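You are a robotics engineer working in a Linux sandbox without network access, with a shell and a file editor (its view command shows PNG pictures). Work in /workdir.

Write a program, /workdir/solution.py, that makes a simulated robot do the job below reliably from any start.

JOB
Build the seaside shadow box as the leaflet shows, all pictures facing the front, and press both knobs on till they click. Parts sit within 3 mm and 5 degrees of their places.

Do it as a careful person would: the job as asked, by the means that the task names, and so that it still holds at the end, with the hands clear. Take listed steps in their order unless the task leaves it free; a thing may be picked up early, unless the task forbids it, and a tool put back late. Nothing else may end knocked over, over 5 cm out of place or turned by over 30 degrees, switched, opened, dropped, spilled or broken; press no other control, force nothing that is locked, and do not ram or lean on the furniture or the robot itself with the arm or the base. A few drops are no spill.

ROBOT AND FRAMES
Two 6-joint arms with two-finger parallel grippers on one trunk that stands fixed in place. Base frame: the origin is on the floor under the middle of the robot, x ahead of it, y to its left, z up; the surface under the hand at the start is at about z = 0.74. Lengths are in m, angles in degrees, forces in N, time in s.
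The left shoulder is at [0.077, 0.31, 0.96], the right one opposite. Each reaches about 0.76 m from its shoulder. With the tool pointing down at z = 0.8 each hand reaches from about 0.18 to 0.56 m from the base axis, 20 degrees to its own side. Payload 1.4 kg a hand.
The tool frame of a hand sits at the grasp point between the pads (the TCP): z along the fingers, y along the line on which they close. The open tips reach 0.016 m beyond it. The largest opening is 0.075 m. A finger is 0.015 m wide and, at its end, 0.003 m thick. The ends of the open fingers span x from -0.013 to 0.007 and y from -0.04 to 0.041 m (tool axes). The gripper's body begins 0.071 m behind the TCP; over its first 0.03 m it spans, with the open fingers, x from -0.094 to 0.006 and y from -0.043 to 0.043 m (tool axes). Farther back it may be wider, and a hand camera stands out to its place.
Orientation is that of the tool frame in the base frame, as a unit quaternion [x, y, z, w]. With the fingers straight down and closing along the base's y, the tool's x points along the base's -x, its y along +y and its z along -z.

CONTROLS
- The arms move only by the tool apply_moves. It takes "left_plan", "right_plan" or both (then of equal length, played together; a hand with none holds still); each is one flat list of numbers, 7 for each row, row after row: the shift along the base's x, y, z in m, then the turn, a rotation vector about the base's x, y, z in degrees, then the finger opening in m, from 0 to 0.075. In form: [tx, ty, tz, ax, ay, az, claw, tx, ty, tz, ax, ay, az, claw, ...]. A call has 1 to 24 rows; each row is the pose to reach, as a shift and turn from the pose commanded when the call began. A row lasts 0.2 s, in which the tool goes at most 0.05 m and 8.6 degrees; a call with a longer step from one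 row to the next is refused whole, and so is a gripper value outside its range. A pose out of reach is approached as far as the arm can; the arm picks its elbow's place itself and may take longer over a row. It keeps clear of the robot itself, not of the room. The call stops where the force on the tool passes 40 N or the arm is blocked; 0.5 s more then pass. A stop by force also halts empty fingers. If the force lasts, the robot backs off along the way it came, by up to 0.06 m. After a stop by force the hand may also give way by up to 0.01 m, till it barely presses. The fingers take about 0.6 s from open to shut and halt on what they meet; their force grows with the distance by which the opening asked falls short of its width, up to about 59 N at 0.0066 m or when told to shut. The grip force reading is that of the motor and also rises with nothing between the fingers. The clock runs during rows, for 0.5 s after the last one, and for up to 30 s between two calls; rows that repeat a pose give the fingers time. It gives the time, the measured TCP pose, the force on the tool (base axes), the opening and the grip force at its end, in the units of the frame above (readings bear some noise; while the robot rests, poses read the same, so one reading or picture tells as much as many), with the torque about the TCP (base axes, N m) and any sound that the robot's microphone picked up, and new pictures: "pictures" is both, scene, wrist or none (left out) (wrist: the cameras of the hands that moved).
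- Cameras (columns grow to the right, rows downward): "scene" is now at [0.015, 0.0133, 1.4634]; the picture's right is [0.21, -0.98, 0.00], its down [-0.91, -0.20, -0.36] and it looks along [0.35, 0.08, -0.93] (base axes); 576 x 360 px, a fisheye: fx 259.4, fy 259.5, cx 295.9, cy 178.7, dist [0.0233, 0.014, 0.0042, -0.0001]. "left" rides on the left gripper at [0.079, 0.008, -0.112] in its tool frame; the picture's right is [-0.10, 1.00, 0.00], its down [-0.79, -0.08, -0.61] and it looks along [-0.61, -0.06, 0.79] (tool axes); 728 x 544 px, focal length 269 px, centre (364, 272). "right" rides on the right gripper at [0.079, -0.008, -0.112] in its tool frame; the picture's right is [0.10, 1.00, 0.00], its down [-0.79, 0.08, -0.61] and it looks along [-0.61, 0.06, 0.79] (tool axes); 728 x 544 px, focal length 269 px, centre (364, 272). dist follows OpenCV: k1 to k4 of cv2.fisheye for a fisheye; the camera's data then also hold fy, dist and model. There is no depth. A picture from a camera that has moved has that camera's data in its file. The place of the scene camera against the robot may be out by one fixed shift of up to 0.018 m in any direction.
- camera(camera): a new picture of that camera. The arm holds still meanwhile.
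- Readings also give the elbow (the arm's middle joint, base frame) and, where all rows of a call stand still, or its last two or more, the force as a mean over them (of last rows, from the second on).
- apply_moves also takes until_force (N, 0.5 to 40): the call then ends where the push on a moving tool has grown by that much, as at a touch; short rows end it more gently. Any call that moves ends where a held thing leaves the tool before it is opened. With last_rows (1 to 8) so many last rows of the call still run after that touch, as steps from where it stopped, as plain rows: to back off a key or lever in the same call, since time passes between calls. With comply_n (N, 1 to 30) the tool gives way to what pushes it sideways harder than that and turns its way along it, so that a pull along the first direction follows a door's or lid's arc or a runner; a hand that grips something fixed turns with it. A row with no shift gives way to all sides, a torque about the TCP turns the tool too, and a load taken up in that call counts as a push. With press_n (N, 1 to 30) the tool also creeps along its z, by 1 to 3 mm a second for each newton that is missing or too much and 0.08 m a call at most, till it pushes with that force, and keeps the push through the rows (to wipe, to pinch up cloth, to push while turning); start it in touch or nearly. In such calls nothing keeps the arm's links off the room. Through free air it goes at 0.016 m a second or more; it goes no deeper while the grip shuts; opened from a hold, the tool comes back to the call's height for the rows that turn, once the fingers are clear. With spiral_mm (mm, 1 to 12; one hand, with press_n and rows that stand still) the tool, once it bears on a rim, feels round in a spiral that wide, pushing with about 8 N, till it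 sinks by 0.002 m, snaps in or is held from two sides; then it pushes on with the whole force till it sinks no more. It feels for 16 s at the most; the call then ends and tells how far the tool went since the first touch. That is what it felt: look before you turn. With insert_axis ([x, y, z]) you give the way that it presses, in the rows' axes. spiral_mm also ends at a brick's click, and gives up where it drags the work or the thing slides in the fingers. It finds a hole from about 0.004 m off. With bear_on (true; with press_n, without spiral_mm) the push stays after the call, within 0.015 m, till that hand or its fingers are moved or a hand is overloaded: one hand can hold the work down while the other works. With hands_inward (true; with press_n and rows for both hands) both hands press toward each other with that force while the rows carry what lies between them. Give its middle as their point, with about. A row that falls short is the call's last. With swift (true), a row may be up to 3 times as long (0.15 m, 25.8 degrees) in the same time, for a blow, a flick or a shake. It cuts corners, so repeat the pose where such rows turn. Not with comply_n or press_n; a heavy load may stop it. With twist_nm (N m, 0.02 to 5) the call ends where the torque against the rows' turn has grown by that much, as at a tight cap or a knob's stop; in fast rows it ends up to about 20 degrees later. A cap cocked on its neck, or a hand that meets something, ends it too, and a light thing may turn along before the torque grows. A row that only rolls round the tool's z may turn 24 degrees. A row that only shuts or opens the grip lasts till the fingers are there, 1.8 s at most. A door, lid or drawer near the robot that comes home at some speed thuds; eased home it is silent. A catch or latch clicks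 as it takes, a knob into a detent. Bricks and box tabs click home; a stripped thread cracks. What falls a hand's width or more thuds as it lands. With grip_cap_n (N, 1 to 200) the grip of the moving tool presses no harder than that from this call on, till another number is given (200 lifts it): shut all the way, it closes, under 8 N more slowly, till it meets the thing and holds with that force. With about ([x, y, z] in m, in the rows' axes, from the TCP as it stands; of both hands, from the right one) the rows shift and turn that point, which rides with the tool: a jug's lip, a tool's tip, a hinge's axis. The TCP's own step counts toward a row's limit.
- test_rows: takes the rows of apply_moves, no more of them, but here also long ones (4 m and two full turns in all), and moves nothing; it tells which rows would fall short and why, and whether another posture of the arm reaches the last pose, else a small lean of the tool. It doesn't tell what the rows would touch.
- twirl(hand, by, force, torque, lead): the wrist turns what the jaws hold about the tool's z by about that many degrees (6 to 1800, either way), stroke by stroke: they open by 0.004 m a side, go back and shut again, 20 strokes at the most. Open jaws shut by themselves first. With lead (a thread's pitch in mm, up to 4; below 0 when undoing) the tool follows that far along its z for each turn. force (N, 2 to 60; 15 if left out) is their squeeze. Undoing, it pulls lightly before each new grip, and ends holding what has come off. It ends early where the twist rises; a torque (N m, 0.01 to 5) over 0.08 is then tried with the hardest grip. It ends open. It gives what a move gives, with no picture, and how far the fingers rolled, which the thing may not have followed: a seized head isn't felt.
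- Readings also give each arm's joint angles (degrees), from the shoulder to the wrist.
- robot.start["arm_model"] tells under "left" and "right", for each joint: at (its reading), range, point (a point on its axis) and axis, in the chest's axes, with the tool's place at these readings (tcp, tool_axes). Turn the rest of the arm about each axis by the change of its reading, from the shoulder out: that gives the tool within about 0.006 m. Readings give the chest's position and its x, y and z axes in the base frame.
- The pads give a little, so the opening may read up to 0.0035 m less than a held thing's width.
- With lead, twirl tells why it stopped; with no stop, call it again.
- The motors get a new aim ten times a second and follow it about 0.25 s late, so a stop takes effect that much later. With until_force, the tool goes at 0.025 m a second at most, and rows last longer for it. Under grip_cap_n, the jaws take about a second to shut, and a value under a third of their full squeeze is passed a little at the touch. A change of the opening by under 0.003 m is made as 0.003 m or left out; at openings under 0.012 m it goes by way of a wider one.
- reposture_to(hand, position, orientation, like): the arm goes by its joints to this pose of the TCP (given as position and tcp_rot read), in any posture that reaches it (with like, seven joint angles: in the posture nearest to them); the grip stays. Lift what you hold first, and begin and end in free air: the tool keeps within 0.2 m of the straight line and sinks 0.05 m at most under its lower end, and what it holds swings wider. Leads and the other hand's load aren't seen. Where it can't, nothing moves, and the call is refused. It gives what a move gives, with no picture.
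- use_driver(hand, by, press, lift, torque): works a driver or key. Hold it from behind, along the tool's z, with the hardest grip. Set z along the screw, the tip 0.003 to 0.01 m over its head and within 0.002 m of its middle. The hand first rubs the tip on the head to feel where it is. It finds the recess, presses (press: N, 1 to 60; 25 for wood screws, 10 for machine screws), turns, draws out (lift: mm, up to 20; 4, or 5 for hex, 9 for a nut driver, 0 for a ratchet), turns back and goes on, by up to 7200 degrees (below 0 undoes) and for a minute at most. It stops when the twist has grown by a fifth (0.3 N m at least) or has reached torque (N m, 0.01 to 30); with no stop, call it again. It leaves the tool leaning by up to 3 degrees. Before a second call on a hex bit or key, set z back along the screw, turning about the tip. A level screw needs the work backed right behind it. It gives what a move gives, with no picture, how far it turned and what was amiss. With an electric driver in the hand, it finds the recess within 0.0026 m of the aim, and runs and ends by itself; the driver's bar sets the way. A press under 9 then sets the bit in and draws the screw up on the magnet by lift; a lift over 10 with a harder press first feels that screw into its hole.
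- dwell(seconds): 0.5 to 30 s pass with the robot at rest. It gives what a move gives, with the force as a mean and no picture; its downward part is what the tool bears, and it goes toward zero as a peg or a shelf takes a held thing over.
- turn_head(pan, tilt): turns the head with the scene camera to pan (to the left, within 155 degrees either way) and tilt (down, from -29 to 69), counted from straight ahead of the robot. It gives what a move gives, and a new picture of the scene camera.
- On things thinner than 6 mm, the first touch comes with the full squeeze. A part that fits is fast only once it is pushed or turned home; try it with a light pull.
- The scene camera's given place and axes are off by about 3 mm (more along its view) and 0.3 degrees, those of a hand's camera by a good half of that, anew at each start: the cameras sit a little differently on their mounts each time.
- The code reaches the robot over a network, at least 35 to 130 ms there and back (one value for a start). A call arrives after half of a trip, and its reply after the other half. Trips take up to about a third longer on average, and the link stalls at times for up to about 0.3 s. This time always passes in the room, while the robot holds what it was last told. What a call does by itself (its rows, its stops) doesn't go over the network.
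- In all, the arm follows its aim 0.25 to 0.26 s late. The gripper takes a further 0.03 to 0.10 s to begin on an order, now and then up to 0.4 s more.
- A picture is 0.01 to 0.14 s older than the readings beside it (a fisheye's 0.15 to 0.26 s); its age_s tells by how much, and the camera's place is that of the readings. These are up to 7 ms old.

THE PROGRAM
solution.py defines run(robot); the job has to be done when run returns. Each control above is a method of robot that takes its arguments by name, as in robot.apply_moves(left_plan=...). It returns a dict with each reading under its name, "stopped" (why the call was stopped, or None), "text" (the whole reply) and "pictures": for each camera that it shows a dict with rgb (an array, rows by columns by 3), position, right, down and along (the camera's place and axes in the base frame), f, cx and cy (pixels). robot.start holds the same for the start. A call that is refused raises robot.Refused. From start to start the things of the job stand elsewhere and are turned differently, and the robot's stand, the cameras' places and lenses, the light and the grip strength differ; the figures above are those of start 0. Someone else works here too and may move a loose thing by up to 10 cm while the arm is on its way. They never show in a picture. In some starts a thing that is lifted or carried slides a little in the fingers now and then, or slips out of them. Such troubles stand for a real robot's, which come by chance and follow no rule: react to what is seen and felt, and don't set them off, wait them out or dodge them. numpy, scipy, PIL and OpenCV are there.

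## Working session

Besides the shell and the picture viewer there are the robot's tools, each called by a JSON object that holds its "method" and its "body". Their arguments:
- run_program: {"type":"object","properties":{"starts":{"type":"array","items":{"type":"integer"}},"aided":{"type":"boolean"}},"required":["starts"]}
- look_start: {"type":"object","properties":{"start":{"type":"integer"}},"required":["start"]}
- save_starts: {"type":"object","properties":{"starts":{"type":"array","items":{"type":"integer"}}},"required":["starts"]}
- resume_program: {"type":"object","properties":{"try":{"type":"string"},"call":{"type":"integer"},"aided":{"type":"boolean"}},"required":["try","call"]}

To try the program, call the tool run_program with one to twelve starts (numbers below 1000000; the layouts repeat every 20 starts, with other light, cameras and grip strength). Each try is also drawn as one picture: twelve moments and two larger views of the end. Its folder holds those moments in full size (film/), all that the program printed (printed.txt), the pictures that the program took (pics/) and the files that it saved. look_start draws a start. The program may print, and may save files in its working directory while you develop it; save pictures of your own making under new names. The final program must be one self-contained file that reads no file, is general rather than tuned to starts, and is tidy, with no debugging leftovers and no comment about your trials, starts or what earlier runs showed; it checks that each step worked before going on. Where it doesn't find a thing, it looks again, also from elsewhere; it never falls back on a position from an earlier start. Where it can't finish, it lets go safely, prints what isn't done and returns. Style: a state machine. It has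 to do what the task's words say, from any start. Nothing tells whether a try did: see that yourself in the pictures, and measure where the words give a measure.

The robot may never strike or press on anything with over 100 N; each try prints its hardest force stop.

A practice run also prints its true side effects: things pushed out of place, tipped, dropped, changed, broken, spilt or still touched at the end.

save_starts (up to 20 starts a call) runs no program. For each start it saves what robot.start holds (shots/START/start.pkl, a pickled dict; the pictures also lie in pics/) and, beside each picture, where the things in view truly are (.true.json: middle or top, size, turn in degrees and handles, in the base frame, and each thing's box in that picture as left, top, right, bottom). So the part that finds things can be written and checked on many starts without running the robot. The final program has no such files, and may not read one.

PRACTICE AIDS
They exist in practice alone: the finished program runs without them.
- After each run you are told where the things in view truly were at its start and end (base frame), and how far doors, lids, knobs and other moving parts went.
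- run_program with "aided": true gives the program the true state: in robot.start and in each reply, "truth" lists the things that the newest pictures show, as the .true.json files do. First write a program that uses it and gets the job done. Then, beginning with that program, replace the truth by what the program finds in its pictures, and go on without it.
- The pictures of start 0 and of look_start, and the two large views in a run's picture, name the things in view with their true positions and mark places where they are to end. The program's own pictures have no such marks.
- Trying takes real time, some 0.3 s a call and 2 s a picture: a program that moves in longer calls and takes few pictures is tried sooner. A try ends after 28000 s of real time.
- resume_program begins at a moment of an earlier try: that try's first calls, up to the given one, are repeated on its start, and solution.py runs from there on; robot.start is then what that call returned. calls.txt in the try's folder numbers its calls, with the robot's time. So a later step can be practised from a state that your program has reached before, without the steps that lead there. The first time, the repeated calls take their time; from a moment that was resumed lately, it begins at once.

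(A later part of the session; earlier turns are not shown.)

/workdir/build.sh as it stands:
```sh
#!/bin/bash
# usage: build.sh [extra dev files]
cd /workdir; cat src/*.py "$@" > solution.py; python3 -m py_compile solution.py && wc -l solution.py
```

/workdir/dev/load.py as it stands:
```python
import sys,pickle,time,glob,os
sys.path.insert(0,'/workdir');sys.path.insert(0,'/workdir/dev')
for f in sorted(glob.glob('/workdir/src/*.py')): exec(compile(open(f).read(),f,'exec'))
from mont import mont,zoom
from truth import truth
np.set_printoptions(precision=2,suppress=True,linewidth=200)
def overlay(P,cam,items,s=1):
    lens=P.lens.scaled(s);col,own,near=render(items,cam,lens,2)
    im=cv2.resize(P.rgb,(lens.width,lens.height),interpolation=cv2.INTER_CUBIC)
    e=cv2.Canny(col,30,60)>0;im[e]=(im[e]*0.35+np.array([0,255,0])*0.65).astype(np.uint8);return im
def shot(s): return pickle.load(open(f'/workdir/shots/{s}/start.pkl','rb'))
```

```bash
cd /workdir && sleep 120; wc -l /tmp/pl_a.txt; grep -cE "FAIL|NOGOAL|NOPULL|NOHAUL" /tmp/pl_a.txt; cut -c1-420 /tmp/pl_a.txt
```

```text
20 /tmp/pl_a.txt
2
== 0 (0.36,-0.12,119)  ARR6s [box r t16 n37 room32]->(0.34,-0.06,38) ARR3s sur(0,-15,s10,o24/24) bea(0,0,s27,o24/12) boa(0,0,s25,o24/8) wav(0,0,s30,o24/8) pie(-12,0,s28,o24/8) lig(0,0,s27,o24/12) big(0,0,s25,o24/24) lef(0,-15,s17,o24/24) rig(0,-15,s18,o24/24) sky(0,-15,s27,o24/8) pan(0,-15,s28,o24/24) top(0,0,s22,o24/24) fro(0,0,s31,o24/24) bac(0,0,s17,o24/24) 11s
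== 1 (0.53,-0.14,-23)  ARR4s [box r t16 n37 room28]->(0.40,-0.07,0) ARR1s sur(0,-30,s25,o24/24) bea(0,-15,s32,o24/12) boa(0,-30,s31,o24/24) wav(0,-15,s27,o24/8) pie(-12,0,s20,o24/12) lig(0,-30,s44,o24/24) big(0,-15,s27,o24/24) pull20 [cut l t11 n37 room40]->(0.47,0.17,-92) lef(0,-30,s38,o24/24) rig(0,-45,s18,o24/18) sky(0,-30,s34,o24/8) pan(0,-15,s25,o24/24) top(0,0,s17,o24/24) fro(0,0,s30,o24/24) bac(0,-15,s18,o24/2
== 2 (0.38,-0.08,-69)  ARR5s [box r t16 n37 room24]->(0.32,-0.07,15) ARR2s NOPULL sur(0,-15,s16,o24/24) bea(0,0,s26,o24/12) boa(0,0,s17,o24/8) wav(0,0,s11,o24/8) pie(-12,0,s30,o24/12) lig(0,-15,s31,o24/18) big(0,-15,s29,o24/24) lef(0,-15,s21,o24/24) rig(0,-30,s37,o24/18) sky(0,-15,s24,o24/8) pan(0,0,s13,o24/24) top(0,0,s25,o24/24) fro(0,0,s30,o24/24) bac(0,0,s19,o24/24) 9s
== 3 (0.44,-0.12,-64)  ARR5s [box r t16 n37 room20]->(0.31,-0.07,0) ARR3s sur(0,-15,s25,o24/24) bea(0,0,s28,o24/12) boa(0,-15,s34,o24/18) wav(0,-15,s41,o24/8) pie(-12,0,s32,o24/12) lig(0,-15,s35,o24/18) big(0,-15,s34,o24/24) lef(0,-15,s24,o24/24) rig(0,-30,s29,o24/18) sky(0,-15,s20,o24/8) pan(0,0,s14,o24/24) top(0,0,s25,o24/24) fro(0,0,s31,o24/24) bac(0,0,s20,o24/24) 10s
== 4 (0.46,0.09,-83)  ARR6s [box l t16 n37 room18]->(0.37,0.06,-120) ARR2s sur(18,-15,s13,o24/24) bea(0,-15,s28,o24/12) boa(0,0,s18,o24/24) wav(0,0,s25,o24/8) pie(-12,0,s31,o24/8) lig(0,0,s28,o24/12) big(0,0,s24,o24/24) lef(0,-15,s27,o24/24) rig(0,-15,s23,o24/24) sky(0,-30,s40,o24/8) pan(0,-15,s16,o24/24) top(0,-15,s29,o24/24) fro(0,-30,s35,o24/24) bac(0,0,s23,o24/24) 11s
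== 5 (0.42,-0.07,174)  ARR6s [box r t16 n37 room32]->(0.34,-0.04,-142) ARR2s sur(0,-15,s22,o24/24) bea(0,0,s24,o24/12) boa(0,0,s33,o24/8) wav(0,0,s27,o24/8) pie(-12,0,s24,o24/8) lig(0,-15,s24,o24/18) big(0,0,s15,o24/24) lef(0,-15,s20,o24/24) rig(0,-15,s20,o24/24) sky(0,-15,s27,o24/8) pan(0,-15,s25,o24/24) top(0,0,s19,o24/24) fro(0,0,s14,o24/24) bac(0,0,s30,o24/24) 11s
== 6 (0.51,-0.17,33)  ARR5s [box r t16 n37 room24]->(0.39,-0.09,0) ARR1s sur(0,-30,s21,o24/24) bea(0,-15,s28,o24/12) boa(0,-30,s28,o24/24) wav(0,-15,s25,o24/8) pie(-12,-15,s36,o24/12) lig(0,-30,s41,o24/24) big(0,-15,s25,o24/24) lef(0,-30,s38,o24/24) rig(0,-45,s20,o24/18) sky(0,-30,s36,o24/8) pan(0,-15,s27,o24/24) top(0,0,s19,o24/24) fro(0,0,s30,o24/24) bac(0,0,s12,o24/24) 8s
== 7 (0.39,-0.06,139)  ARR5s [box r t16 n37 room20]->(0.33,-0.04,45) ARR3s NOPULL sur(0,-30,s20,o24/24) bea(0,0,s20,o24/12) boa(0,0,s30,o24/8) wav(0,0,s32,o24/8) pie(-12,0,s29,o24/8) lig(0,0,s32,o24/12) big(0,0,s26,o24/24) lef(0,-15,s18,o24/24) rig(0,-15,s23,o24/24) sky(0,-15,s27,o24/8) pan(0,-15,s28,o24/24) top(0,0,s21,o24/24) fro(0,0,s30,o24/24) bac(0,0,s16,o24/24) 11s
== 8 (0.47,0.07,-93)  ARR6s [box l t16 n37 room20]->(0.36,0.02,-173) ARR2s sur(0,-30,s42,o24/24) bea(0,-15,s46,o24/12) boa(0,0,s37,o24/24) wav(0,0,s27,o24/8) pie(-12,-15,s39,o24/12) lig(0,0,s29,o24/24) big(0,0,s17,o24/24) lef(0,-15,s11,o24/24) rig(0,-15,s27,o24/24) sky(0,-15,s22,o24/8) pan(0,-30,s28,o24/24) top(0,0,s11,o24/24) fro(0,15,s12,o24/24) bac(0,0,s28,o24/24) 11s
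== 9 (0.46,-0.01,-132)  ARR7s [box r t16 n37 room36]->(0.37,-0.01,-135) ARR4s sur(0,-30,s17,o24/24) bea(0,0,s26,o24/12) boa(0,0,s27,o24/24) wav(0,0,s30,o24/8) pie(-12,0,s25,o24/8) lig(0,0,s21,o24/12) big(0,0,s15,o24/24) lef(0,-15,s20,o24/24) rig(0,-15,s19,o24/24) sky(0,-15,s22,o24/8) pan(0,-15,s22,o24/24) top(0,0,s12,o24/24) fro(-0,15,s17,o24/24) bac(0,0,s28,o24/24) 14s
== 10 (0.47,-0.10,57)  ARR5s [box r t16 n37 room24]->(0.39,-0.03,8) ARR2s sur(0,-15,s21,o24/24) bea(0,0,s24,o24/12) boa(0,-15,s29,o24/18) wav(0,-15,s36,o24/8) pie(-12,0,s29,o24/12) lig(0,-15,s32,o24/18) big(0,-15,s33,o24/24) lef(0,-30,s43,o24/24) rig(0,-30,s20,o24/18) sky(0,-30,s34,o24/8) pan(0,-15,s25,o24/24) top(-12,-30,s45,o24/24) fro(0,0,s30,o24/24) bac(0,-30,s51,o24/24) 9s
== 11 (0.48,-0.04,-143)  ARR6s [box r t16 n37 room24]->(0.36,-0.03,-128) ARR3s sur(0,-15,s30,o24/24) bea(0,-15,s31,o24/12) boa(0,-15,s36,o24/18) wav(0,0,s22,o24/8) pie(-12,0,s26,o24/8) lig(0,0,s16,o24/12) big(0,0,s15,o24/24) lef(0,-15,s22,o24/24) rig(0,-15,s14,o24/24) sky(0,-15,s24,o24/8) pan(0,-15,s26,o24/24) top(0,0,s16,o24/24) fro(0,0,s13,o24/24) bac(-0,0,s28,o24/24) 12s
== 12 (0.50,-0.00,-161)  ARR6s [box r t16 n37 room12]->(0.38,0.01,-135) ARR3s sur(0,-15,s23,o24/24) bea(0,0,s25,o24/12) boa(0,0,s29,o24/24) wav(0,0,s28,o24/8) pie(-12,0,s26,o24/8) lig(0,0,s24,o24/12) big(0,0,s17,o24/24) lef(0,-15,s21,o24/24) rig(0,-15,s21,o24/24) sky(0,-15,s21,o24/8) pan(0,-15,s20,o24/24) top(0,-15,s35,o24/24) fro(0,15,s14,o24/24) bac(0,0,s28,o24/24) 12s
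== 13 (0.45,0.07,-158)  ARR4s [box l t16 n37 room28]->(0.33,0.04,-180) ARR2s sur(0,-30,s35,o24/24) bea(0,-15,s50,o24/12) boa(0,0,s40,o24/24) wav(0,0,s37,o24/8) pie(-12,-15,s44,o24/12) lig(0,0,s34,o24/24) big(0,0,s23,o24/24) lef(0,-15,s15,o24/24) rig(0,-15,s27,o24/24) sky(0,-15,s21,o24/8) pan(0,-30,s19,o24/24) top(0,0,s14,o24/24) fro(-0,15,s12,o24/24) bac(0,0,s28,o24/24) 9s
== 14 (0.46,-0.13,50)  ARR5s [box r t16 n37 room32]->(0.36,-0.06,30) ARR2s sur(0,-15,s9,o24/24) bea(0,0,s23,o24/12) boa(0,-15,s24,o24/18) wav(0,0,s21,o24/8) pie(-12,0,s27,o24/8) lig(0,-15,s28,o24/18) big(0,0,s20,o24/24) lef(0,-15,s17,o24/24) rig(0,-30,s40,o24/18) sky(0,-15,s25,o24/8) pan(0,-15,s27,o24/24) top(0,0,s19,o24/24) fro(0,0,s30,o24/24) bac(0,0,s14,o24/24) 9s
== 15 (0.51,-0.03,-19)  ARR4s [box r t16 n37 room28]->(0.41,-0.03,60) ARR2s sur(0,-30,s13,o24/24) bea(0,-15,s8,o24/12) boa(0,0,s19,o24/24) wav(0,0,s16,o24/8) pie(-12,-15,s28,o24/12) lig(0,0,s24,o24/12) big(0,0,s19,o24/24) lef(0,-30,s34,o24/24) rig(0,-15,s17,o24/24) pull40 [pan r t8 n37 room32]->(0.45,-0.33,-90) sky(0,-15,s23,o24/8) pan(0,-15,s16,o24/24) top(0,-15,s34,o24/24) fro(0,0,s25,o24/24) bac(0,-15,s21,o24/24) 
== 16 (0.49,-0.03,-92)  ARR6s [box r t16 n37 room48]->(0.38,-0.03,-128) ARR3s sur(0,-15,s28,o24/24) bea(0,0,s32,o24/12) boa(0,0,s18,o24/24) wav(0,0,s24,o24/8) pie(-12,0,s24,o24/8) lig(0,0,s18,o24/24) big(0,0,s12,o24/24) lef(0,-15,s20,o24/24) rig(0,-15,s12,o24/24) sky(0,-15,s21,o24/8) pan(0,-15,s24,o24/24) top(0,0,s13,o24/24) fro(0,0,s9,o24/24) bac(-0,0,s27,o24/24) 12s
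== 17 (0.46,-0.07,-120)  ARR4s [box r t16 n37 room26]->(0.36,-0.08,-120) ARR2s sur(0,-15,s28,o24/24) bea(0,0,s27,o24/12) boa(0,-15,s32,o24/18) wav(0,0,s10,o24/8) pie(-12,0,s16,o24/12) lig(0,-30,s28,o24/24) big(0,0,s7,o24/24) lef(0,-15,s18,o24/24) rig(0,-30,s24,o24/24) sky(0,-15,s24,o24/8) pan(0,0,s10,o24/24) top(0,0,s22,o24/24) fro(0,0,s20,o24/24) bac(0,0,s29,o24/24) 8s
== 18 (0.37,-0.02,-5)  ARR6s sur(0,-15,s30,o24/24) bea(0,0,s28,o24/12) boa(0,-15,s37,o24/18) wav(0,-15,s44,o24/8) pie(-12,0,s30,o24/12) lig(0,-15,s37,o24/18) big(0,-15,s37,o24/24) lef(0,-15,s23,o24/24) rig(0,-30,s16,o24/18) sky(0,-30,s25,o24/8) pan(0,-15,s23,o24/24) top(0,0,s17,o24/24) fro(0,0,s29,o24/24) bac(-0,-15,s14,o24/24) 9s
== 19 (0.58,0.06,-89)  ARR4s [box l t16 n37 room36]->(0.37,0.05,-90) ARR2s sur(0,-15,s42,o24/24) bea(0,0,s39,o24/12) boa(0,-15,s48,o24/18) wav(0,-15,s49,o24/8) pie(-12,0,s35,o24/12) lig(0,0,s21,o24/12) big(0,-15,s34,o24/24) lef(0,0,s11,o24/24) rig(0,-30,s30,o24/24) sky(0,-30,s22,o24/8) pan(0,-15,s18,o24/24) top(0,-15,s26,o24/24) fro(0,-15,s14,o24/24) bac(0,0,s17,o24/24) 8s
```

```bash
cd /workdir && cp -r src src_035 && ./build.sh dev/dbg.py; (OFF='[0,0,0,-5,4,-5]' python3 dev/pl.py 0,1,2,3,4,5,6,7,8,9,10,11,12,13,14,15,16,17,18,19 > /tmp/pl_b.txt 2>&1 &)
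```

```text
2866 solution.py
```

{"method": "run_program", "body": {"starts": [57,51,53,60,62,65,66,70,74,75,78,79], "aided": true}}

```text
start 57: the program ran to its end; ended at 1085 s after 533 calls; force stops 0; side effects: none; picture: runs/035_start57/film.png
truly, at the start (base frame, m): shadow box frame middle [0.458, -0.071, 0.8], turned -120.0 degrees; surf cutout middle [0.334, 0.277, 0.76], turned -96.0 degrees; beach hut cutout middle [0.319, 0.131, 0.77], turned -96.0 degrees; boat cutout middle [0.374, 0.125, 0.778], turned -96.0 degrees; wave cutout middle [0.389, 0.271, 0.765], turned -96.0 degrees; pier cutout middle [0.45, 0.278, 0.778], turned -96.0 degrees; lighthouse cutout middle [0.433, 0.109, 0.791], turned -96.0 degrees; big wheel cutout middle [0.441, 0.189, 0.791], turned -96.0 degrees; striped side panel middle [0.524, 0.262, 0.792], turned -96.0 degrees; striped side panel middle [0.51, 0.131, 0.792], turned -96.0 degrees; sky panel middle [0.528, -0.359, 0.792], turned -85.0 degrees; clear pane middle [0.473, -0.364, 0.792], turned -85.0 degrees; top frame middle [0.336, -0.359, 0.77], turned -120.0 degrees; corner knob middle [0.451, -0.494, 0.756], turned -152.0 degrees; corner knob middle [0.521, -0.501, 0.756], turned 177.0 degrees; panel board middle [0.415, -0.398, 0.75], turned -85.0 degrees
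truly, at the end (base frame, m): shadow box frame middle [0.352, -0.058, 0.8], turned -119.0 degrees; surf cutout middle [0.32, -0.039, 0.766], turned -119.0 degrees; beach hut cutout middle [0.355, -0.018, 0.776], turned -119.0 degrees; boat cutout middle [0.318, -0.082, 0.784], turned -119.0 degrees; wave cutout middle [0.352, -0.058, 0.771], turned -120.0 degrees; pier cutout middle [0.384, -0.039, 0.784], turned -119.0 degrees; lighthouse cutout middle [0.346, -0.109, 0.797], turned -120.0 degrees; big wheel cutout middle [0.382, -0.079, 0.797], turned -119.0 degrees; striped side panel middle [0.311, -0.129, 0.798], turned 150.0 degrees; striped side panel middle [0.393, 0.014, 0.798], turned -30.0 degrees; sky panel middle [0.4, -0.086, 0.798], turned -119.0 degrees; clear pane middle [0.302, -0.03, 0.798], turned -119.0 degrees; top frame middle [0.352, -0.057, 0.858], turned -120.0 degrees; corner knob middle [0.344, 0.039, 0.859], turned -61.0 degrees; corner knob middle [0.359, -0.154, 0.859], turned -152.0 degrees; panel board middle [0.415, -0.398, 0.75], turned -85.0 degrees
The shadow box is built, and both knobs have clicked.
left: 0 real 1600 s

start 51: the program ran to its end; ended at 1149 s after 585 calls; force stops 0; side effects: none; picture: runs/035_start51/film.png
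truly, at the start (base frame, m): shadow box frame middle [0.479, -0.038, 0.8], turned -143.0 degrees; surf cutout middle [0.331, 0.301, 0.76], turned -86.0 degrees; beach hut cutout middle [0.342, 0.155, 0.77], turned -86.0 degrees; boat cutout middle [0.397, 0.159, 0.778], turned -86.0 degrees; wave cutout middle [0.386, 0.305, 0.765], turned -86.0 degrees; pier cutout middle [0.445, 0.323, 0.778], turned -86.0 degrees; lighthouse cutout middle [0.458, 0.153, 0.791], turned -86.0 degrees; big wheel cutout middle [0.452, 0.233, 0.791], turned -86.0 degrees; striped side panel middle [0.52, 0.32, 0.792], turned -86.0 degrees; striped side panel middle [0.53, 0.188, 0.792], turned -86.0 degrees; sky panel middle [0.55, -0.315, 0.792], turned -88.0 degrees; clear pane middle [0.495, -0.317, 0.792], turned -88.0 degrees; top frame middle [0.368, -0.277, 0.767], turned 148.0 degrees; corner knob middle [0.383, -0.443, 0.756], turned 168.0 degrees; corner knob middle [0.525, -0.453, 0.756], turned 142.0 degrees; panel board middle [0.436, -0.349, 0.75], turned -88.0 degrees
truly, at the end (base frame, m): shadow box frame middle [0.377, -0.029, 0.8], turned -143.0 degrees; surf cutout middle [0.355, 0.0, 0.766], turned -142.0 degrees; beach hut cutout middle [0.395, 0.006, 0.776], turned -142.0 degrees; boat cutout middle [0.337, -0.039, 0.784], turned -143.0 degrees; wave cutout middle [0.378, -0.03, 0.771], turned -143.0 degrees; pier cutout middle [0.413, -0.025, 0.784], turned -143.0 degrees; lighthouse cutout middle [0.351, -0.075, 0.797], turned -143.0 degrees; big wheel cutout middle [0.394, -0.058, 0.797], turned -143.0 degrees; striped side panel middle [0.312, -0.079, 0.798], turned 127.0 degrees; striped side panel middle [0.442, 0.021, 0.798], turned -53.0 degrees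; sky panel middle [0.411, -0.074, 0.798], turned -143.0 degrees; clear pane middle [0.342, 0.015, 0.798], turned -143.0 degrees; top frame middle [0.377, -0.029, 0.858], turned -143.0 degrees; corner knob middle [0.346, -0.121, 0.859], turned -95.0 degrees; panel board middle [0.436, -0.349, 0.75], turned -88.0 degrees; red tape gun middle [0.449, -0.677, 0.769], turned 0.0 degrees
The shadow box is built, and both knobs have clicked.
Not done: the big wheel still leans in its socket.
left: 0 real 1660 s

start 53: the program ran to its end; ended at 1131 s after 542 calls; force stops 0; side effects: none; picture: runs/035_start53/film.png
truly, at the start (base frame, m): shadow box frame middle [0.45, 0.073, 0.8], turned -158.0 degrees; surf cutout middle [0.321, 0.386, 0.76], turned -87.0 degrees; beach hut cutout middle [0.328, 0.239, 0.77], turned -87.0 degrees; boat cutout middle [0.383, 0.242, 0.778], turned -87.0 degrees; wave cutout middle [0.376, 0.389, 0.765], turned -87.0 degrees; pier cutout middle [0.436, 0.404, 0.778], turned -87.0 degrees; lighthouse cutout middle [0.444, 0.235, 0.791], turned -87.0 degrees; big wheel cutout middle [0.44, 0.314, 0.791], turned -87.0 degrees; striped side panel middle [0.511, 0.399, 0.792], turned -87.0 degrees; striped side panel middle [0.517, 0.267, 0.792], turned -87.0 degrees; sky panel middle [0.517, -0.189, 0.792], turned -91.0 degrees; clear pane middle [0.462, -0.189, 0.792], turned -91.0 degrees; top frame middle [0.298, -0.149, 0.765], turned 84.0 degrees; corner knob middle [0.316, -0.322, 0.756], turned -91.0 degrees; corner knob middle [0.41, -0.307, 0.756], turned -78.0 degrees; cutout board middle [0.429, 0.329, 0.75], turned -87.0 degrees
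truly, at the end (base frame, m): shadow box frame middle [0.352, 0.053, 0.8], turned -98.0 degrees; surf cutout middle [0.316, 0.058, 0.766], turned -98.0 degrees; beach hut cutout middle [0.34, 0.091, 0.776], turned -98.0 degrees; boat cutout middle [0.33, 0.018, 0.784], turned -98.0 degrees; wave cutout middle [0.353, 0.053, 0.771], turned -98.0 degrees; pier cutout middle [0.375, 0.082, 0.784], turned -98.0 degrees; lighthouse cutout middle [0.366, 0.003, 0.797], turned -98.0 degrees; big wheel cutout middle [0.388, 0.044, 0.797], turned -98.0 degrees; striped side panel middle [0.341, -0.029, 0.798], turned 172.0 degrees; striped side panel middle [0.364, 0.134, 0.798], turned -8.0 degrees; sky panel middle [0.407, 0.044, 0.798], turned -98.0 degrees; clear pane middle [0.296, 0.061, 0.798], turned -98.0 degrees; top frame middle [0.352, 0.053, 0.858], turned 82.0 degrees; corner knob middle [0.394, -0.035, 0.859], turned 51.0 degrees; corner knob middle [0.309, 0.14, 0.859], turned 154.0 degrees; cutout board middle [0.429, 0.329, 0.75], turned -87.0 degrees
The shadow box is built, and both knobs have clicked.
left: 0 real 1633 s

start 60: the program ran to its end; ended at 1119 s after 545 calls; force stops 0; side effects: none; picture: runs/035_start60/film.png
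truly, at the start (base frame, m): shadow box frame middle [0.357, -0.117, 0.8], turned 119.0 degrees; surf cutout middle [0.278, 0.306, 0.76], turned -92.0 degrees; beach hut cutout middle [0.274, 0.159, 0.77], turned -92.0 degrees; boat cutout middle [0.329, 0.157, 0.778], turned -92.0 degrees; wave cutout middle [0.333, 0.304, 0.765], turned -92.0 degrees; pier cutout middle [0.394, 0.315, 0.778], turned -92.0 degrees; lighthouse cutout middle [0.389, 0.145, 0.791], turned -92.0 degrees; big wheel cutout middle [0.391, 0.225, 0.791], turned -92.0 degrees; striped side panel middle [0.468, 0.304, 0.792], turned -92.0 degrees; striped side panel middle [0.465, 0.172, 0.792], turned -92.0 degrees; sky panel middle [0.501, -0.369, 0.792], turned -91.0 degrees; clear pane middle [0.446, -0.368, 0.792], turned -91.0 degrees; top frame middle [0.303, -0.344, 0.77], turned 141.0 degrees; corner knob middle [0.301, -0.481, 0.756], turned 65.0 degrees; corner knob middle [0.463, -0.497, 0.756], turned 167.0 degrees; cutout board middle [0.382, 0.241, 0.75], turned -92.0 degrees
truly, at the end (base frame, m): shadow box frame middle [0.332, -0.052, 0.8], turned 39.0 degrees; surf cutout middle [0.355, -0.081, 0.766], turned 39.0 degrees; beach hut cutout middle [0.315, -0.088, 0.776], turned 39.0 degrees; boat cutout middle [0.373, -0.042, 0.784], turned 38.0 degrees; wave cutout middle [0.332, -0.052, 0.771], turned 38.0 degrees; pier cutout middle [0.295, -0.058, 0.784], turned 39.0 degrees; lighthouse cutout middle [0.356, -0.006, 0.797], turned 38.0 degrees; big wheel cutout middle [0.312, -0.021, 0.797], turned 39.0 degrees; striped side panel middle [0.397, -0.001, 0.798], turned 128.0 degrees; striped side panel middle [0.267, -0.104, 0.798], turned -51.0 degrees; sky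 panel middle [0.297, -0.009, 0.798], turned 39.0 degrees; clear pane middle [0.367, -0.096, 0.798], turned 39.0 degrees; top frame middle [0.333, -0.052, 0.858], turned -141.0 degrees; corner knob middle [0.303, -0.145, 0.859], turned 14.0 degrees; corner knob middle [0.361, 0.04, 0.859], turned -124.0 degrees; panel board middle [0.385, -0.396, 0.75], turned -91.0 degrees
The shadow box is built, and both knobs have clicked.
left: 0 real 1659 s

start 62: the program ran to its end; ended at 1087 s after 552 calls; force stops 0; side effects: none; picture: runs/035_start62/film.png
truly, at the start (base frame, m): shadow box frame middle [0.378, -0.082, 0.8], turned -69.0 degrees; surf cutout middle [0.231, 0.247, 0.76], turned -88.0 degrees; beach hut cutout middle [0.236, 0.1, 0.77], turned -88.0 degrees; boat cutout middle [0.291, 0.102, 0.778], turned -88.0 degrees; wave cutout middle [0.286, 0.249, 0.765], turned -88.0 degrees; pier cutout middle [0.346, 0.264, 0.778], turned -88.0 degrees; lighthouse cutout middle [0.351, 0.094, 0.791], turned -88.0 degrees; big wheel cutout middle [0.349, 0.174, 0.791], turned -88.0 degrees; striped side panel middle [0.421, 0.257, 0.792], turned -88.0 degrees; striped side panel middle [0.425, 0.125, 0.792], turned -88.0 degrees; sky panel middle [0.456, -0.392, 0.792], turned -92.0 degrees; clear pane middle [0.401, -0.39, 0.792], turned -92.0 degrees; top frame middle [0.294, -0.301, 0.761], turned -179.0 degrees; corner knob middle [0.309, -0.524, 0.756], turned -21.0 degrees; corner knob middle [0.417, -0.527, 0.756], turned -94.0 degrees; cutout board middle [0.338, 0.188, 0.75], turned -88.0 degrees
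truly, at the end (base frame, m): shadow box frame middle [0.314, -0.076, 0.8], turned 22.0 degrees; surf cutout middle [0.327, -0.109, 0.766], turned 22.0 degrees; beach hut cutout middle [0.287, -0.105, 0.776], turned 22.0 degrees; boat cutout middle [0.356, -0.077, 0.784], turned 22.0 degrees; wave cutout middle [0.313, -0.075, 0.771], turned 22.0 degrees; pier cutout middle [0.277, -0.07, 0.784], turned 22.0 degrees; lighthouse cutout middle [0.35, -0.038, 0.797], turned 22.0 degrees; big wheel cutout middle [0.304, -0.04, 0.797], turned 22.0 degrees; striped side panel middle [0.39, -0.045, 0.798], turned -68.0 degrees; striped side panel middle [0.238, -0.107, 0.798], turned -68.0 degrees; sky panel middle [0.293, -0.024, 0.798], turned 22.0 degrees; clear pane middle [0.335, -0.129, 0.798], turned 22.0 degrees; top frame middle [0.315, -0.076, 0.858], turned -158.0 degrees; corner knob middle [0.26, -0.157, 0.859], turned 2.0 degrees; corner knob middle [0.368, 0.005, 0.859], turned 168.0 degrees; panel board middle [0.34, -0.417, 0.75], turned -92.0 degrees
The shadow box is built, and both knobs have clicked.
left: 0 real 1581 s

start 65: the program ran to its end; ended at 1176 s after 584 calls; force stops 0; side effects: none; picture: runs/035_start65/film.png
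truly, at the start (base frame, m): shadow box frame middle [0.423, -0.071, 0.8], turned 174.0 degrees; surf cutout middle [0.278, 0.316, 0.76], turned -91.0 degrees; beach hut cutout middle [0.277, 0.169, 0.77], turned -91.0 degrees; boat cutout middle [0.332, 0.168, 0.778], turned -91.0 degrees; wave cutout middle [0.333, 0.315, 0.765], turned -91.0 degrees; pier cutout middle [0.394, 0.328, 0.778], turned -91.0 degrees; lighthouse cutout middle [0.392, 0.158, 0.791], turned -91.0 degrees; big wheel cutout middle [0.393, 0.238, 0.791], turned -91.0 degrees; striped side panel middle [0.468, 0.318, 0.792], turned -91.0 degrees; striped side panel middle [0.467, 0.186, 0.792], turned -91.0 degrees; sky panel middle [0.501, -0.283, 0.792], turned -84.0 degrees; clear pane middle [0.447, -0.288, 0.792], turned -84.0 degrees; top frame middle [0.251, -0.322, 0.763], turned 96.0 degrees; corner knob middle [0.305, -0.455, 0.756], turned -33.0 degrees; corner knob middle [0.38, -0.431, 0.756], turned -84.0 degrees; cutout board middle [0.383, 0.253, 0.75], turned -91.0 degrees
truly, at the end (base frame, m): shadow box frame middle [0.339, -0.03, 0.8], turned -142.0 degrees; surf cutout middle [0.316, -0.002, 0.766], turned -142.0 degrees; beach hut cutout middle [0.356, 0.005, 0.776], turned -141.0 degrees; boat cutout middle [0.299, -0.041, 0.784], turned -142.0 degrees; wave cutout middle [0.34, -0.031, 0.771], turned -142.0 degrees; pier cutout middle [0.376, -0.025, 0.784], turned -141.0 degrees; lighthouse cutout middle [0.314, -0.076, 0.797], turned -142.0 degrees; big wheel cutout middle [0.356, -0.059, 0.797], turned -142.0 degrees; striped side panel middle [0.274, -0.082, 0.798], turned 128.0 degrees; striped side panel middle [0.403, 0.021, 0.798], turned -52.0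 degrees; sky panel middle [0.373, -0.075, 0.798], turned -142.0 degrees; clear pane middle [0.304, 0.014, 0.798], turned -142.0 degrees; top frame middle [0.339, -0.03, 0.858], turned -142.0 degrees; corner knob middle [0.309, -0.123, 0.859], turned -17.0 degrees; panel board middle [0.39, -0.324, 0.75], turned -84.0 degrees; red tape gun middle [0.399, -0.678, 0.769], turned 0.0 degrees
The shadow box is built, and both knobs have clicked.
Not done: the big wheel still leans in its socket.
left: 0 real 1707 s

start 66: the program ran to its end; ended at 1229 s after 615 calls; force stops 0; side effects: none; picture: runs/035_start66/film.png
truly, at the start (base frame, m): shadow box frame middle [0.512, -0.172, 0.8], turned 32.0 degrees; surf cutout middle [0.377, 0.203, 0.76], turned -88.0 degrees; beach hut cutout middle [0.383, 0.056, 0.77], turned -88.0 degrees; boat cutout middle [0.438, 0.059, 0.778], turned -88.0 degrees; wave cutout middle [0.432, 0.205, 0.765], turned -88.0 degrees; pier cutout middle [0.491, 0.221, 0.778], turned -88.0 degrees; lighthouse cutout middle [0.498, 0.051, 0.791], turned -88.0 degrees; big wheel cutout middle [0.495, 0.131, 0.791], turned -88.0 degrees; striped side panel middle [0.567, 0.215, 0.792], turned -88.0 degrees; striped side panel middle [0.572, 0.083, 0.792], turned -88.0 degrees; sky panel middle [0.584, -0.405, 0.792], turned -88.0 degrees; clear pane middle [0.529, -0.407, 0.792], turned -88.0 degrees; top frame middle [0.38, -0.392, 0.766], turned -177.0 degrees; corner knob middle [0.395, -0.567, 0.756], turned 34.0 degrees; corner knob middle [0.437, -0.558, 0.756], turned 23.0 degrees; panel board middle [0.47, -0.439, 0.75], turned -88.0 degrees
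truly, at the end (base frame, m): shadow box frame middle [0.401, -0.111, 0.8], turned -2.0 degrees; surf cutout middle [0.401, -0.147, 0.766], turned -1.0 degrees; beach hut cutout middle [0.365, -0.127, 0.776], turned -1.0 degrees; boat cutout middle [0.438, -0.129, 0.784], turned -1.0 degrees; wave cutout middle [0.401, -0.11, 0.771], turned -1.0 degrees; pier cutout middle [0.37, -0.091, 0.784], turned -1.0 degrees; lighthouse cutout middle [0.449, -0.091, 0.797], turned -2.0 degrees; big wheel cutout middle [0.406, -0.074, 0.797], turned -2.0 degrees; striped side panel middle [0.484, -0.113, 0.798], turned -91.0 degrees; striped side panel middle [0.318, -0.108, 0.798], turned -92.0 degrees; sky panel middle [0.403, -0.055, 0.798], turned -1.0 degrees; clear pane middle [0.4, -0.167, 0.798], turned -2.0 degrees; top frame middle [0.401, -0.11, 0.858], turned 179.0 degrees; corner knob middle [0.319, -0.163, 0.859], turned 81.0 degrees; panel board middle [0.47, -0.439, 0.75], turned -88.0 degrees
The shadow box is built, and both knobs have clicked.
left: 0 real 1785 s

start 70: the program ran to its end; ended at 1151 s after 571 calls; force stops 0; side effects: none; picture: runs/035_start70/film.png
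truly, at the start (base frame, m): shadow box frame middle [0.469, -0.1, 0.8], turned 57.0 degrees; surf cutout middle [0.373, 0.266, 0.76], turned -89.0 degrees; beach hut cutout middle [0.375, 0.119, 0.77], turned -89.0 degrees; boat cutout middle [0.43, 0.12, 0.778], turned -89.0 degrees; wave cutout middle [0.428, 0.267, 0.765], turned -89.0 degrees; pier cutout middle [0.488, 0.28, 0.778], turned -89.0 degrees; lighthouse cutout middle [0.49, 0.11, 0.791], turned -89.0 degrees; big wheel cutout middle [0.489, 0.19, 0.791], turned -89.0 degrees; striped side panel middle [0.563, 0.272, 0.792], turned -89.0 degrees; striped side panel middle [0.565, 0.14, 0.792], turned -89.0 degrees; sky panel middle [0.576, -0.397, 0.792], turned -88.0 degrees; clear pane middle [0.521, -0.398, 0.792], turned -88.0 degrees; top frame middle [0.4, -0.326, 0.761], turned 77.0 degrees; corner knob middle [0.379, -0.537, 0.756], turned -88.0 degrees; corner knob middle [0.489, -0.516, 0.756], turned 39.0 degrees; panel board middle [0.461, -0.43, 0.75], turned -88.0 degrees
truly, at the end (base frame, m): shadow box frame middle [0.37, -0.053, 0.8], turned -1.0 degrees; surf cutout middle [0.369, -0.089, 0.766], turned -1.0 degrees; beach hut cutout middle [0.334, -0.069, 0.776], turned -1.0 degrees; boat cutout middle [0.408, -0.071, 0.784], turned -2.0 degrees; wave cutout middle [0.37, -0.052, 0.771], turned -1.0 degrees; pier cutout middle [0.338, -0.034, 0.784], turned -1.0 degrees; lighthouse cutout middle [0.418, -0.034, 0.797], turned -1.0 degrees; big wheel cutout middle [0.375, -0.017, 0.797], turned -1.0 degrees; striped side panel middle [0.452, -0.056, 0.798], turned -91.0 degrees; striped side panel middle [0.287, -0.052, 0.798], turned -91.0 degrees; sky panel middle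 [0.371, 0.003, 0.798], turned -1.0 degrees; clear pane middle [0.369, -0.11, 0.798], turned -1.0 degrees; top frame middle [0.371, -0.053, 0.858], turned -1.0 degrees; corner knob middle [0.288, -0.106, 0.859], turned 98.0 degrees; panel board middle [0.446, -0.431, 0.75], turned -89.0 degrees
The shadow box is built, and both knobs have clicked.
left: 0 real 1681 s

start 74: the program ran to its end; ended at 1176 s after 565 calls; force stops 0; side effects: none; picture: runs/035_start74/film.png
truly, at the start (base frame, m): shadow box frame middle [0.458, -0.131, 0.8], turned 50.0 degrees; surf cutout middle [0.327, 0.278, 0.76], turned -92.0 degrees; beach hut cutout middle [0.321, 0.131, 0.77], turned -92.0 degrees; boat cutout middle [0.376, 0.129, 0.778], turned -92.0 degrees; wave cutout middle [0.382, 0.276, 0.765], turned -92.0 degrees; pier cutout middle [0.442, 0.286, 0.778], turned -92.0 degrees; lighthouse cutout middle [0.435, 0.117, 0.791], turned -92.0 degrees; big wheel cutout middle [0.439, 0.197, 0.791], turned -92.0 degrees; striped side panel middle [0.517, 0.275, 0.792], turned -92.0 degrees; striped side panel middle [0.511, 0.143, 0.792], turned -92.0 degrees; sky panel middle [0.538, -0.412, 0.792], turned -88.0 degrees; clear pane middle [0.483, -0.414, 0.792], turned -88.0 degrees; top frame middle [0.308, -0.432, 0.767], turned 80.0 degrees; corner knob middle [0.444, -0.566, 0.756], turned -177.0 degrees; corner knob middle [0.495, -0.546, 0.756], turned 161.0 degrees; cutout board middle [0.429, 0.212, 0.75], turned -92.0 degrees
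truly, at the end (base frame, m): shadow box frame middle [0.361, -0.06, 0.8], turned 22.0 degrees; surf cutout middle [0.375, -0.093, 0.766], turned 23.0 degrees; beach hut cutout middle [0.335, -0.089, 0.776], turned 23.0 degrees; boat cutout middle [0.403, -0.061, 0.784], turned 22.0 degrees; wave cutout middle [0.361, -0.059, 0.771], turned 22.0 degrees; pier cutout middle [0.325, -0.054, 0.784], turned 22.0 degrees; lighthouse cutout middle [0.397, -0.022, 0.797], turned 23.0 degrees; big wheel cutout middle [0.351, -0.024, 0.797], turned 22.0 degrees; striped side panel middle [0.438, -0.029, 0.798], turned -67.0 degrees; striped side panel middle [0.285, -0.091, 0.798], turned -68.0 degrees; sky panel middle [0.34, -0.008, 0.798], turned 22.0 degrees; clear pane middle [0.383, -0.111, 0.798], turned 22.0 degrees; top frame middle [0.361, -0.059, 0.858], turned -158.0 degrees; corner knob middle [0.415, 0.021, 0.859], turned 50.0 degrees; corner knob middle [0.308, -0.141, 0.859], turned -147.0 degrees; panel board middle [0.424, -0.446, 0.75], turned -88.0 degrees
Trouble: the right arm was stopped: stopped in row 8 (right hand): the held thing left the tool; the commanded pose is now the measured one.
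The shadow box is built, and both knobs have clicked.
left: 0 real 1692 s

start 75: the program ran to its end; ended at 1244 s after 596 calls; force stops 0; side effects: none; picture: runs/035_start75/film.png
truly, at the start (base frame, m): shadow box frame middle [0.511, -0.026, 0.8], turned -19.0 degrees; surf cutout middle [0.373, 0.321, 0.76], turned -87.0 degrees; beach hut cutout middle [0.38, 0.175, 0.77], turned -87.0 degrees; boat cutout middle [0.435, 0.177, 0.778], turned -87.0 degrees; wave cutout middle [0.427, 0.324, 0.765], turned -87.0 degrees; pier cutout middle [0.487, 0.34, 0.778], turned -87.0 degrees; lighthouse cutout middle [0.495, 0.17, 0.791], turned -87.0 degrees; big wheel cutout middle [0.491, 0.25, 0.791], turned -87.0 degrees; striped side panel middle [0.562, 0.335, 0.792], turned -87.0 degrees; striped side panel middle [0.569, 0.203, 0.792], turned -87.0 degrees; sky panel middle [0.605, -0.3, 0.792], turned -90.0 degrees; clear pane middle [0.55, -0.3, 0.792], turned -90.0 degrees; top frame middle [0.407, -0.244, 0.761], turned -7.0 degrees; corner knob middle [0.412, -0.416, 0.756], turned -23.0 degrees; corner knob middle [0.566, -0.418, 0.756], turned 48.0 degrees; panel board middle [0.49, -0.33, 0.75], turned -90.0 degrees
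truly, at the end (base frame, m): shadow box frame middle [0.399, -0.011, 0.8], turned 62.0 degrees; surf cutout middle [0.431, -0.028, 0.766], turned 62.0 degrees; beach hut cutout middle [0.397, -0.05, 0.776], turned 62.0 degrees; boat cutout middle [0.432, 0.015, 0.784], turned 62.0 degrees; wave cutout middle [0.398, -0.01, 0.771], turned 61.0 degrees; pier cutout middle [0.367, -0.03, 0.784], turned 62.0 degrees; lighthouse cutout middle [0.404, 0.041, 0.797], turned 61.0 degrees; big wheel cutout middle [0.369, 0.011, 0.797], turned 62.0 degrees; striped side panel middle [0.439, 0.061, 0.798], turned 151.0 degrees; striped side panel middle [0.36, -0.084, 0.798], turned -28.0 degrees; sky panel middle [0.35, 0.016, 0.798], turned 62.0 degrees; clear pane middle [0.449, -0.037, 0.798], turned 62.0 degrees; top frame middle [0.399, -0.01, 0.858], turned 62.0 degrees; corner knob middle [0.409, -0.108, 0.859], turned 128.0 degrees; corner knob middle [0.39, 0.086, 0.859], turned 131.0 degrees; panel board middle [0.492, -0.325, 0.75], turned -90.0 degrees
Trouble: the right arm was stopped: stopped in row 16 (right hand): the held thing left the tool; the commanded pose is now the measured one.
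The shadow box is built, and both knobs have clicked.
left: 0 real 1769 s

start 78: the program ran to its end; ended at 1159 s after 609 calls; force stops 0; side effects: none; picture: runs/035_start78/film.png
truly, at the start (base frame, m): shadow box frame middle [0.37, -0.02, 0.8], turned -5.0 degrees; surf cutout middle [0.285, 0.354, 0.76], turned -94.0 degrees; beach hut cutout middle [0.273, 0.207, 0.77], turned -94.0 degrees; boat cutout middle [0.328, 0.203, 0.778], turned -94.0 degrees; wave cutout middle [0.339, 0.349, 0.765], turned -94.0 degrees; pier cutout middle [0.4, 0.358, 0.778], turned -94.0 degrees; lighthouse cutout middle [0.387, 0.188, 0.791], turned -94.0 degrees; big wheel cutout middle [0.393, 0.268, 0.791], turned -94.0 degrees; striped side panel middle [0.474, 0.343, 0.792], turned -94.0 degrees; striped side panel middle [0.464, 0.211, 0.792], turned -94.0 degrees; sky panel middle [0.491, -0.32, 0.792], turned -81.0 degrees; clear pane middle [0.437, -0.329, 0.792], turned -81.0 degrees; top frame middle [0.281, -0.322, 0.767], turned -167.0 degrees; corner knob middle [0.34, -0.473, 0.756], turned 116.0 degrees; corner knob middle [0.41, -0.478, 0.756], turned 69.0 degrees; cutout board middle [0.384, 0.284, 0.75], turned -94.0 degrees
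truly, at the end (base frame, m): shadow box frame middle [0.369, -0.018, 0.8], turned -6.0 degrees; surf cutout middle [0.366, -0.054, 0.766], turned -6.0 degrees; beach hut cutout middle [0.332, -0.032, 0.776], turned -6.0 degrees; boat cutout middle [0.406, -0.039, 0.784], turned -6.0 degrees; wave cutout middle [0.37, -0.017, 0.771], turned -6.0 degrees; pier cutout middle [0.34, 0.004, 0.784], turned -6.0 degrees; lighthouse cutout middle [0.42, -0.003, 0.797], turned -6.0 degrees; big wheel cutout middle [0.377, 0.018, 0.797], turned -6.0 degrees; striped side panel middle [0.451, -0.027, 0.798], turned 84.0 degrees; striped side panel middle [0.287, -0.009, 0.798], turned -96.0 degrees; sky panel middle [0.376, 0.037, 0.798], turned -6.0 degrees; clear pane middle [0.364, -0.075, 0.798], turned -6.0 degrees; top frame middle [0.37, -0.018, 0.858], turned 174.0 degrees; corner knob middle [0.455, 0.028, 0.859], turned -129.0 degrees; corner knob middle [0.284, -0.064, 0.859], turned 152.0 degrees; panel board middle [0.382, -0.368, 0.75], turned -81.0 degrees
The shadow box is built, and both knobs have clicked.
left: 0 real 1723 s

start 79: the program ran to its end; ended at 1206 s after 607 calls; force stops 0; side effects: none; picture: runs/035_start79/film.png
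truly, at the start (base frame, m): shadow box frame middle [0.584, 0.058, 0.8], turned -89.0 degrees; surf cutout middle [0.393, 0.392, 0.76], turned -90.0 degrees; beach hut cutout middle [0.392, 0.245, 0.77], turned -90.0 degrees; boat cutout middle [0.447, 0.245, 0.778], turned -90.0 degrees; wave cutout middle [0.448, 0.392, 0.765], turned -90.0 degrees; pier cutout middle [0.508, 0.405, 0.778], turned -90.0 degrees; lighthouse cutout middle [0.507, 0.235, 0.791], turned -90.0 degrees; big wheel cutout middle [0.508, 0.315, 0.791], turned -90.0 degrees; striped side panel middle [0.583, 0.396, 0.792], turned -90.0 degrees; striped side panel middle [0.582, 0.264, 0.792], turned -90.0 degrees; sky panel middle [0.575, -0.235, 0.792], turned -92.0 degrees; clear pane middle [0.52, -0.233, 0.792], turned -92.0 degrees; top frame middle [0.384, -0.154, 0.761], turned 173.0 degrees; corner knob middle [0.43, -0.354, 0.756], turned 103.0 degrees; corner knob middle [0.52, -0.37, 0.756], turned -56.0 degrees; panel board middle [0.459, -0.261, 0.75], turned -92.0 degrees
truly, at the end (base frame, m): shadow box frame middle [0.403, 0.055, 0.8], turned -119.0 degrees; surf cutout middle [0.372, 0.073, 0.766], turned -119.0 degrees; wave cutout middle [0.404, 0.055, 0.771], turned -119.0 degrees; pier cutout middle [0.435, 0.074, 0.784], turned -119.0 degrees; big wheel cutout middle [0.433, 0.034, 0.797], turned -119.0 degrees; striped side panel middle [0.363, -0.017, 0.798], turned 151.0 degrees; striped side panel middle [0.443, 0.127, 0.798], turned -29.0 degrees; sky panel middle [0.452, 0.028, 0.798], turned -119.0 degrees; clear pane middle [0.353, 0.082, 0.798], turned -119.0 degrees; top frame middle [0.403, 0.055, 0.858], turned -119.0 degrees; corner knob middle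 [0.412, -0.042, 0.859], turned 165.0 degrees; corner knob middle [0.394, 0.152, 0.859], turned 36.0 degrees; panel board middle [0.447, -0.261, 0.75], turned -92.0 degrees; cutout board middle [0.497, 0.332, 0.75], turned -90.0 degrees; red tape gun middle [0.499, -0.628, 0.769], turned 0.0 degrees
The shadow box is built, and both knobs have clicked.
left: 0 real 1715 s
```

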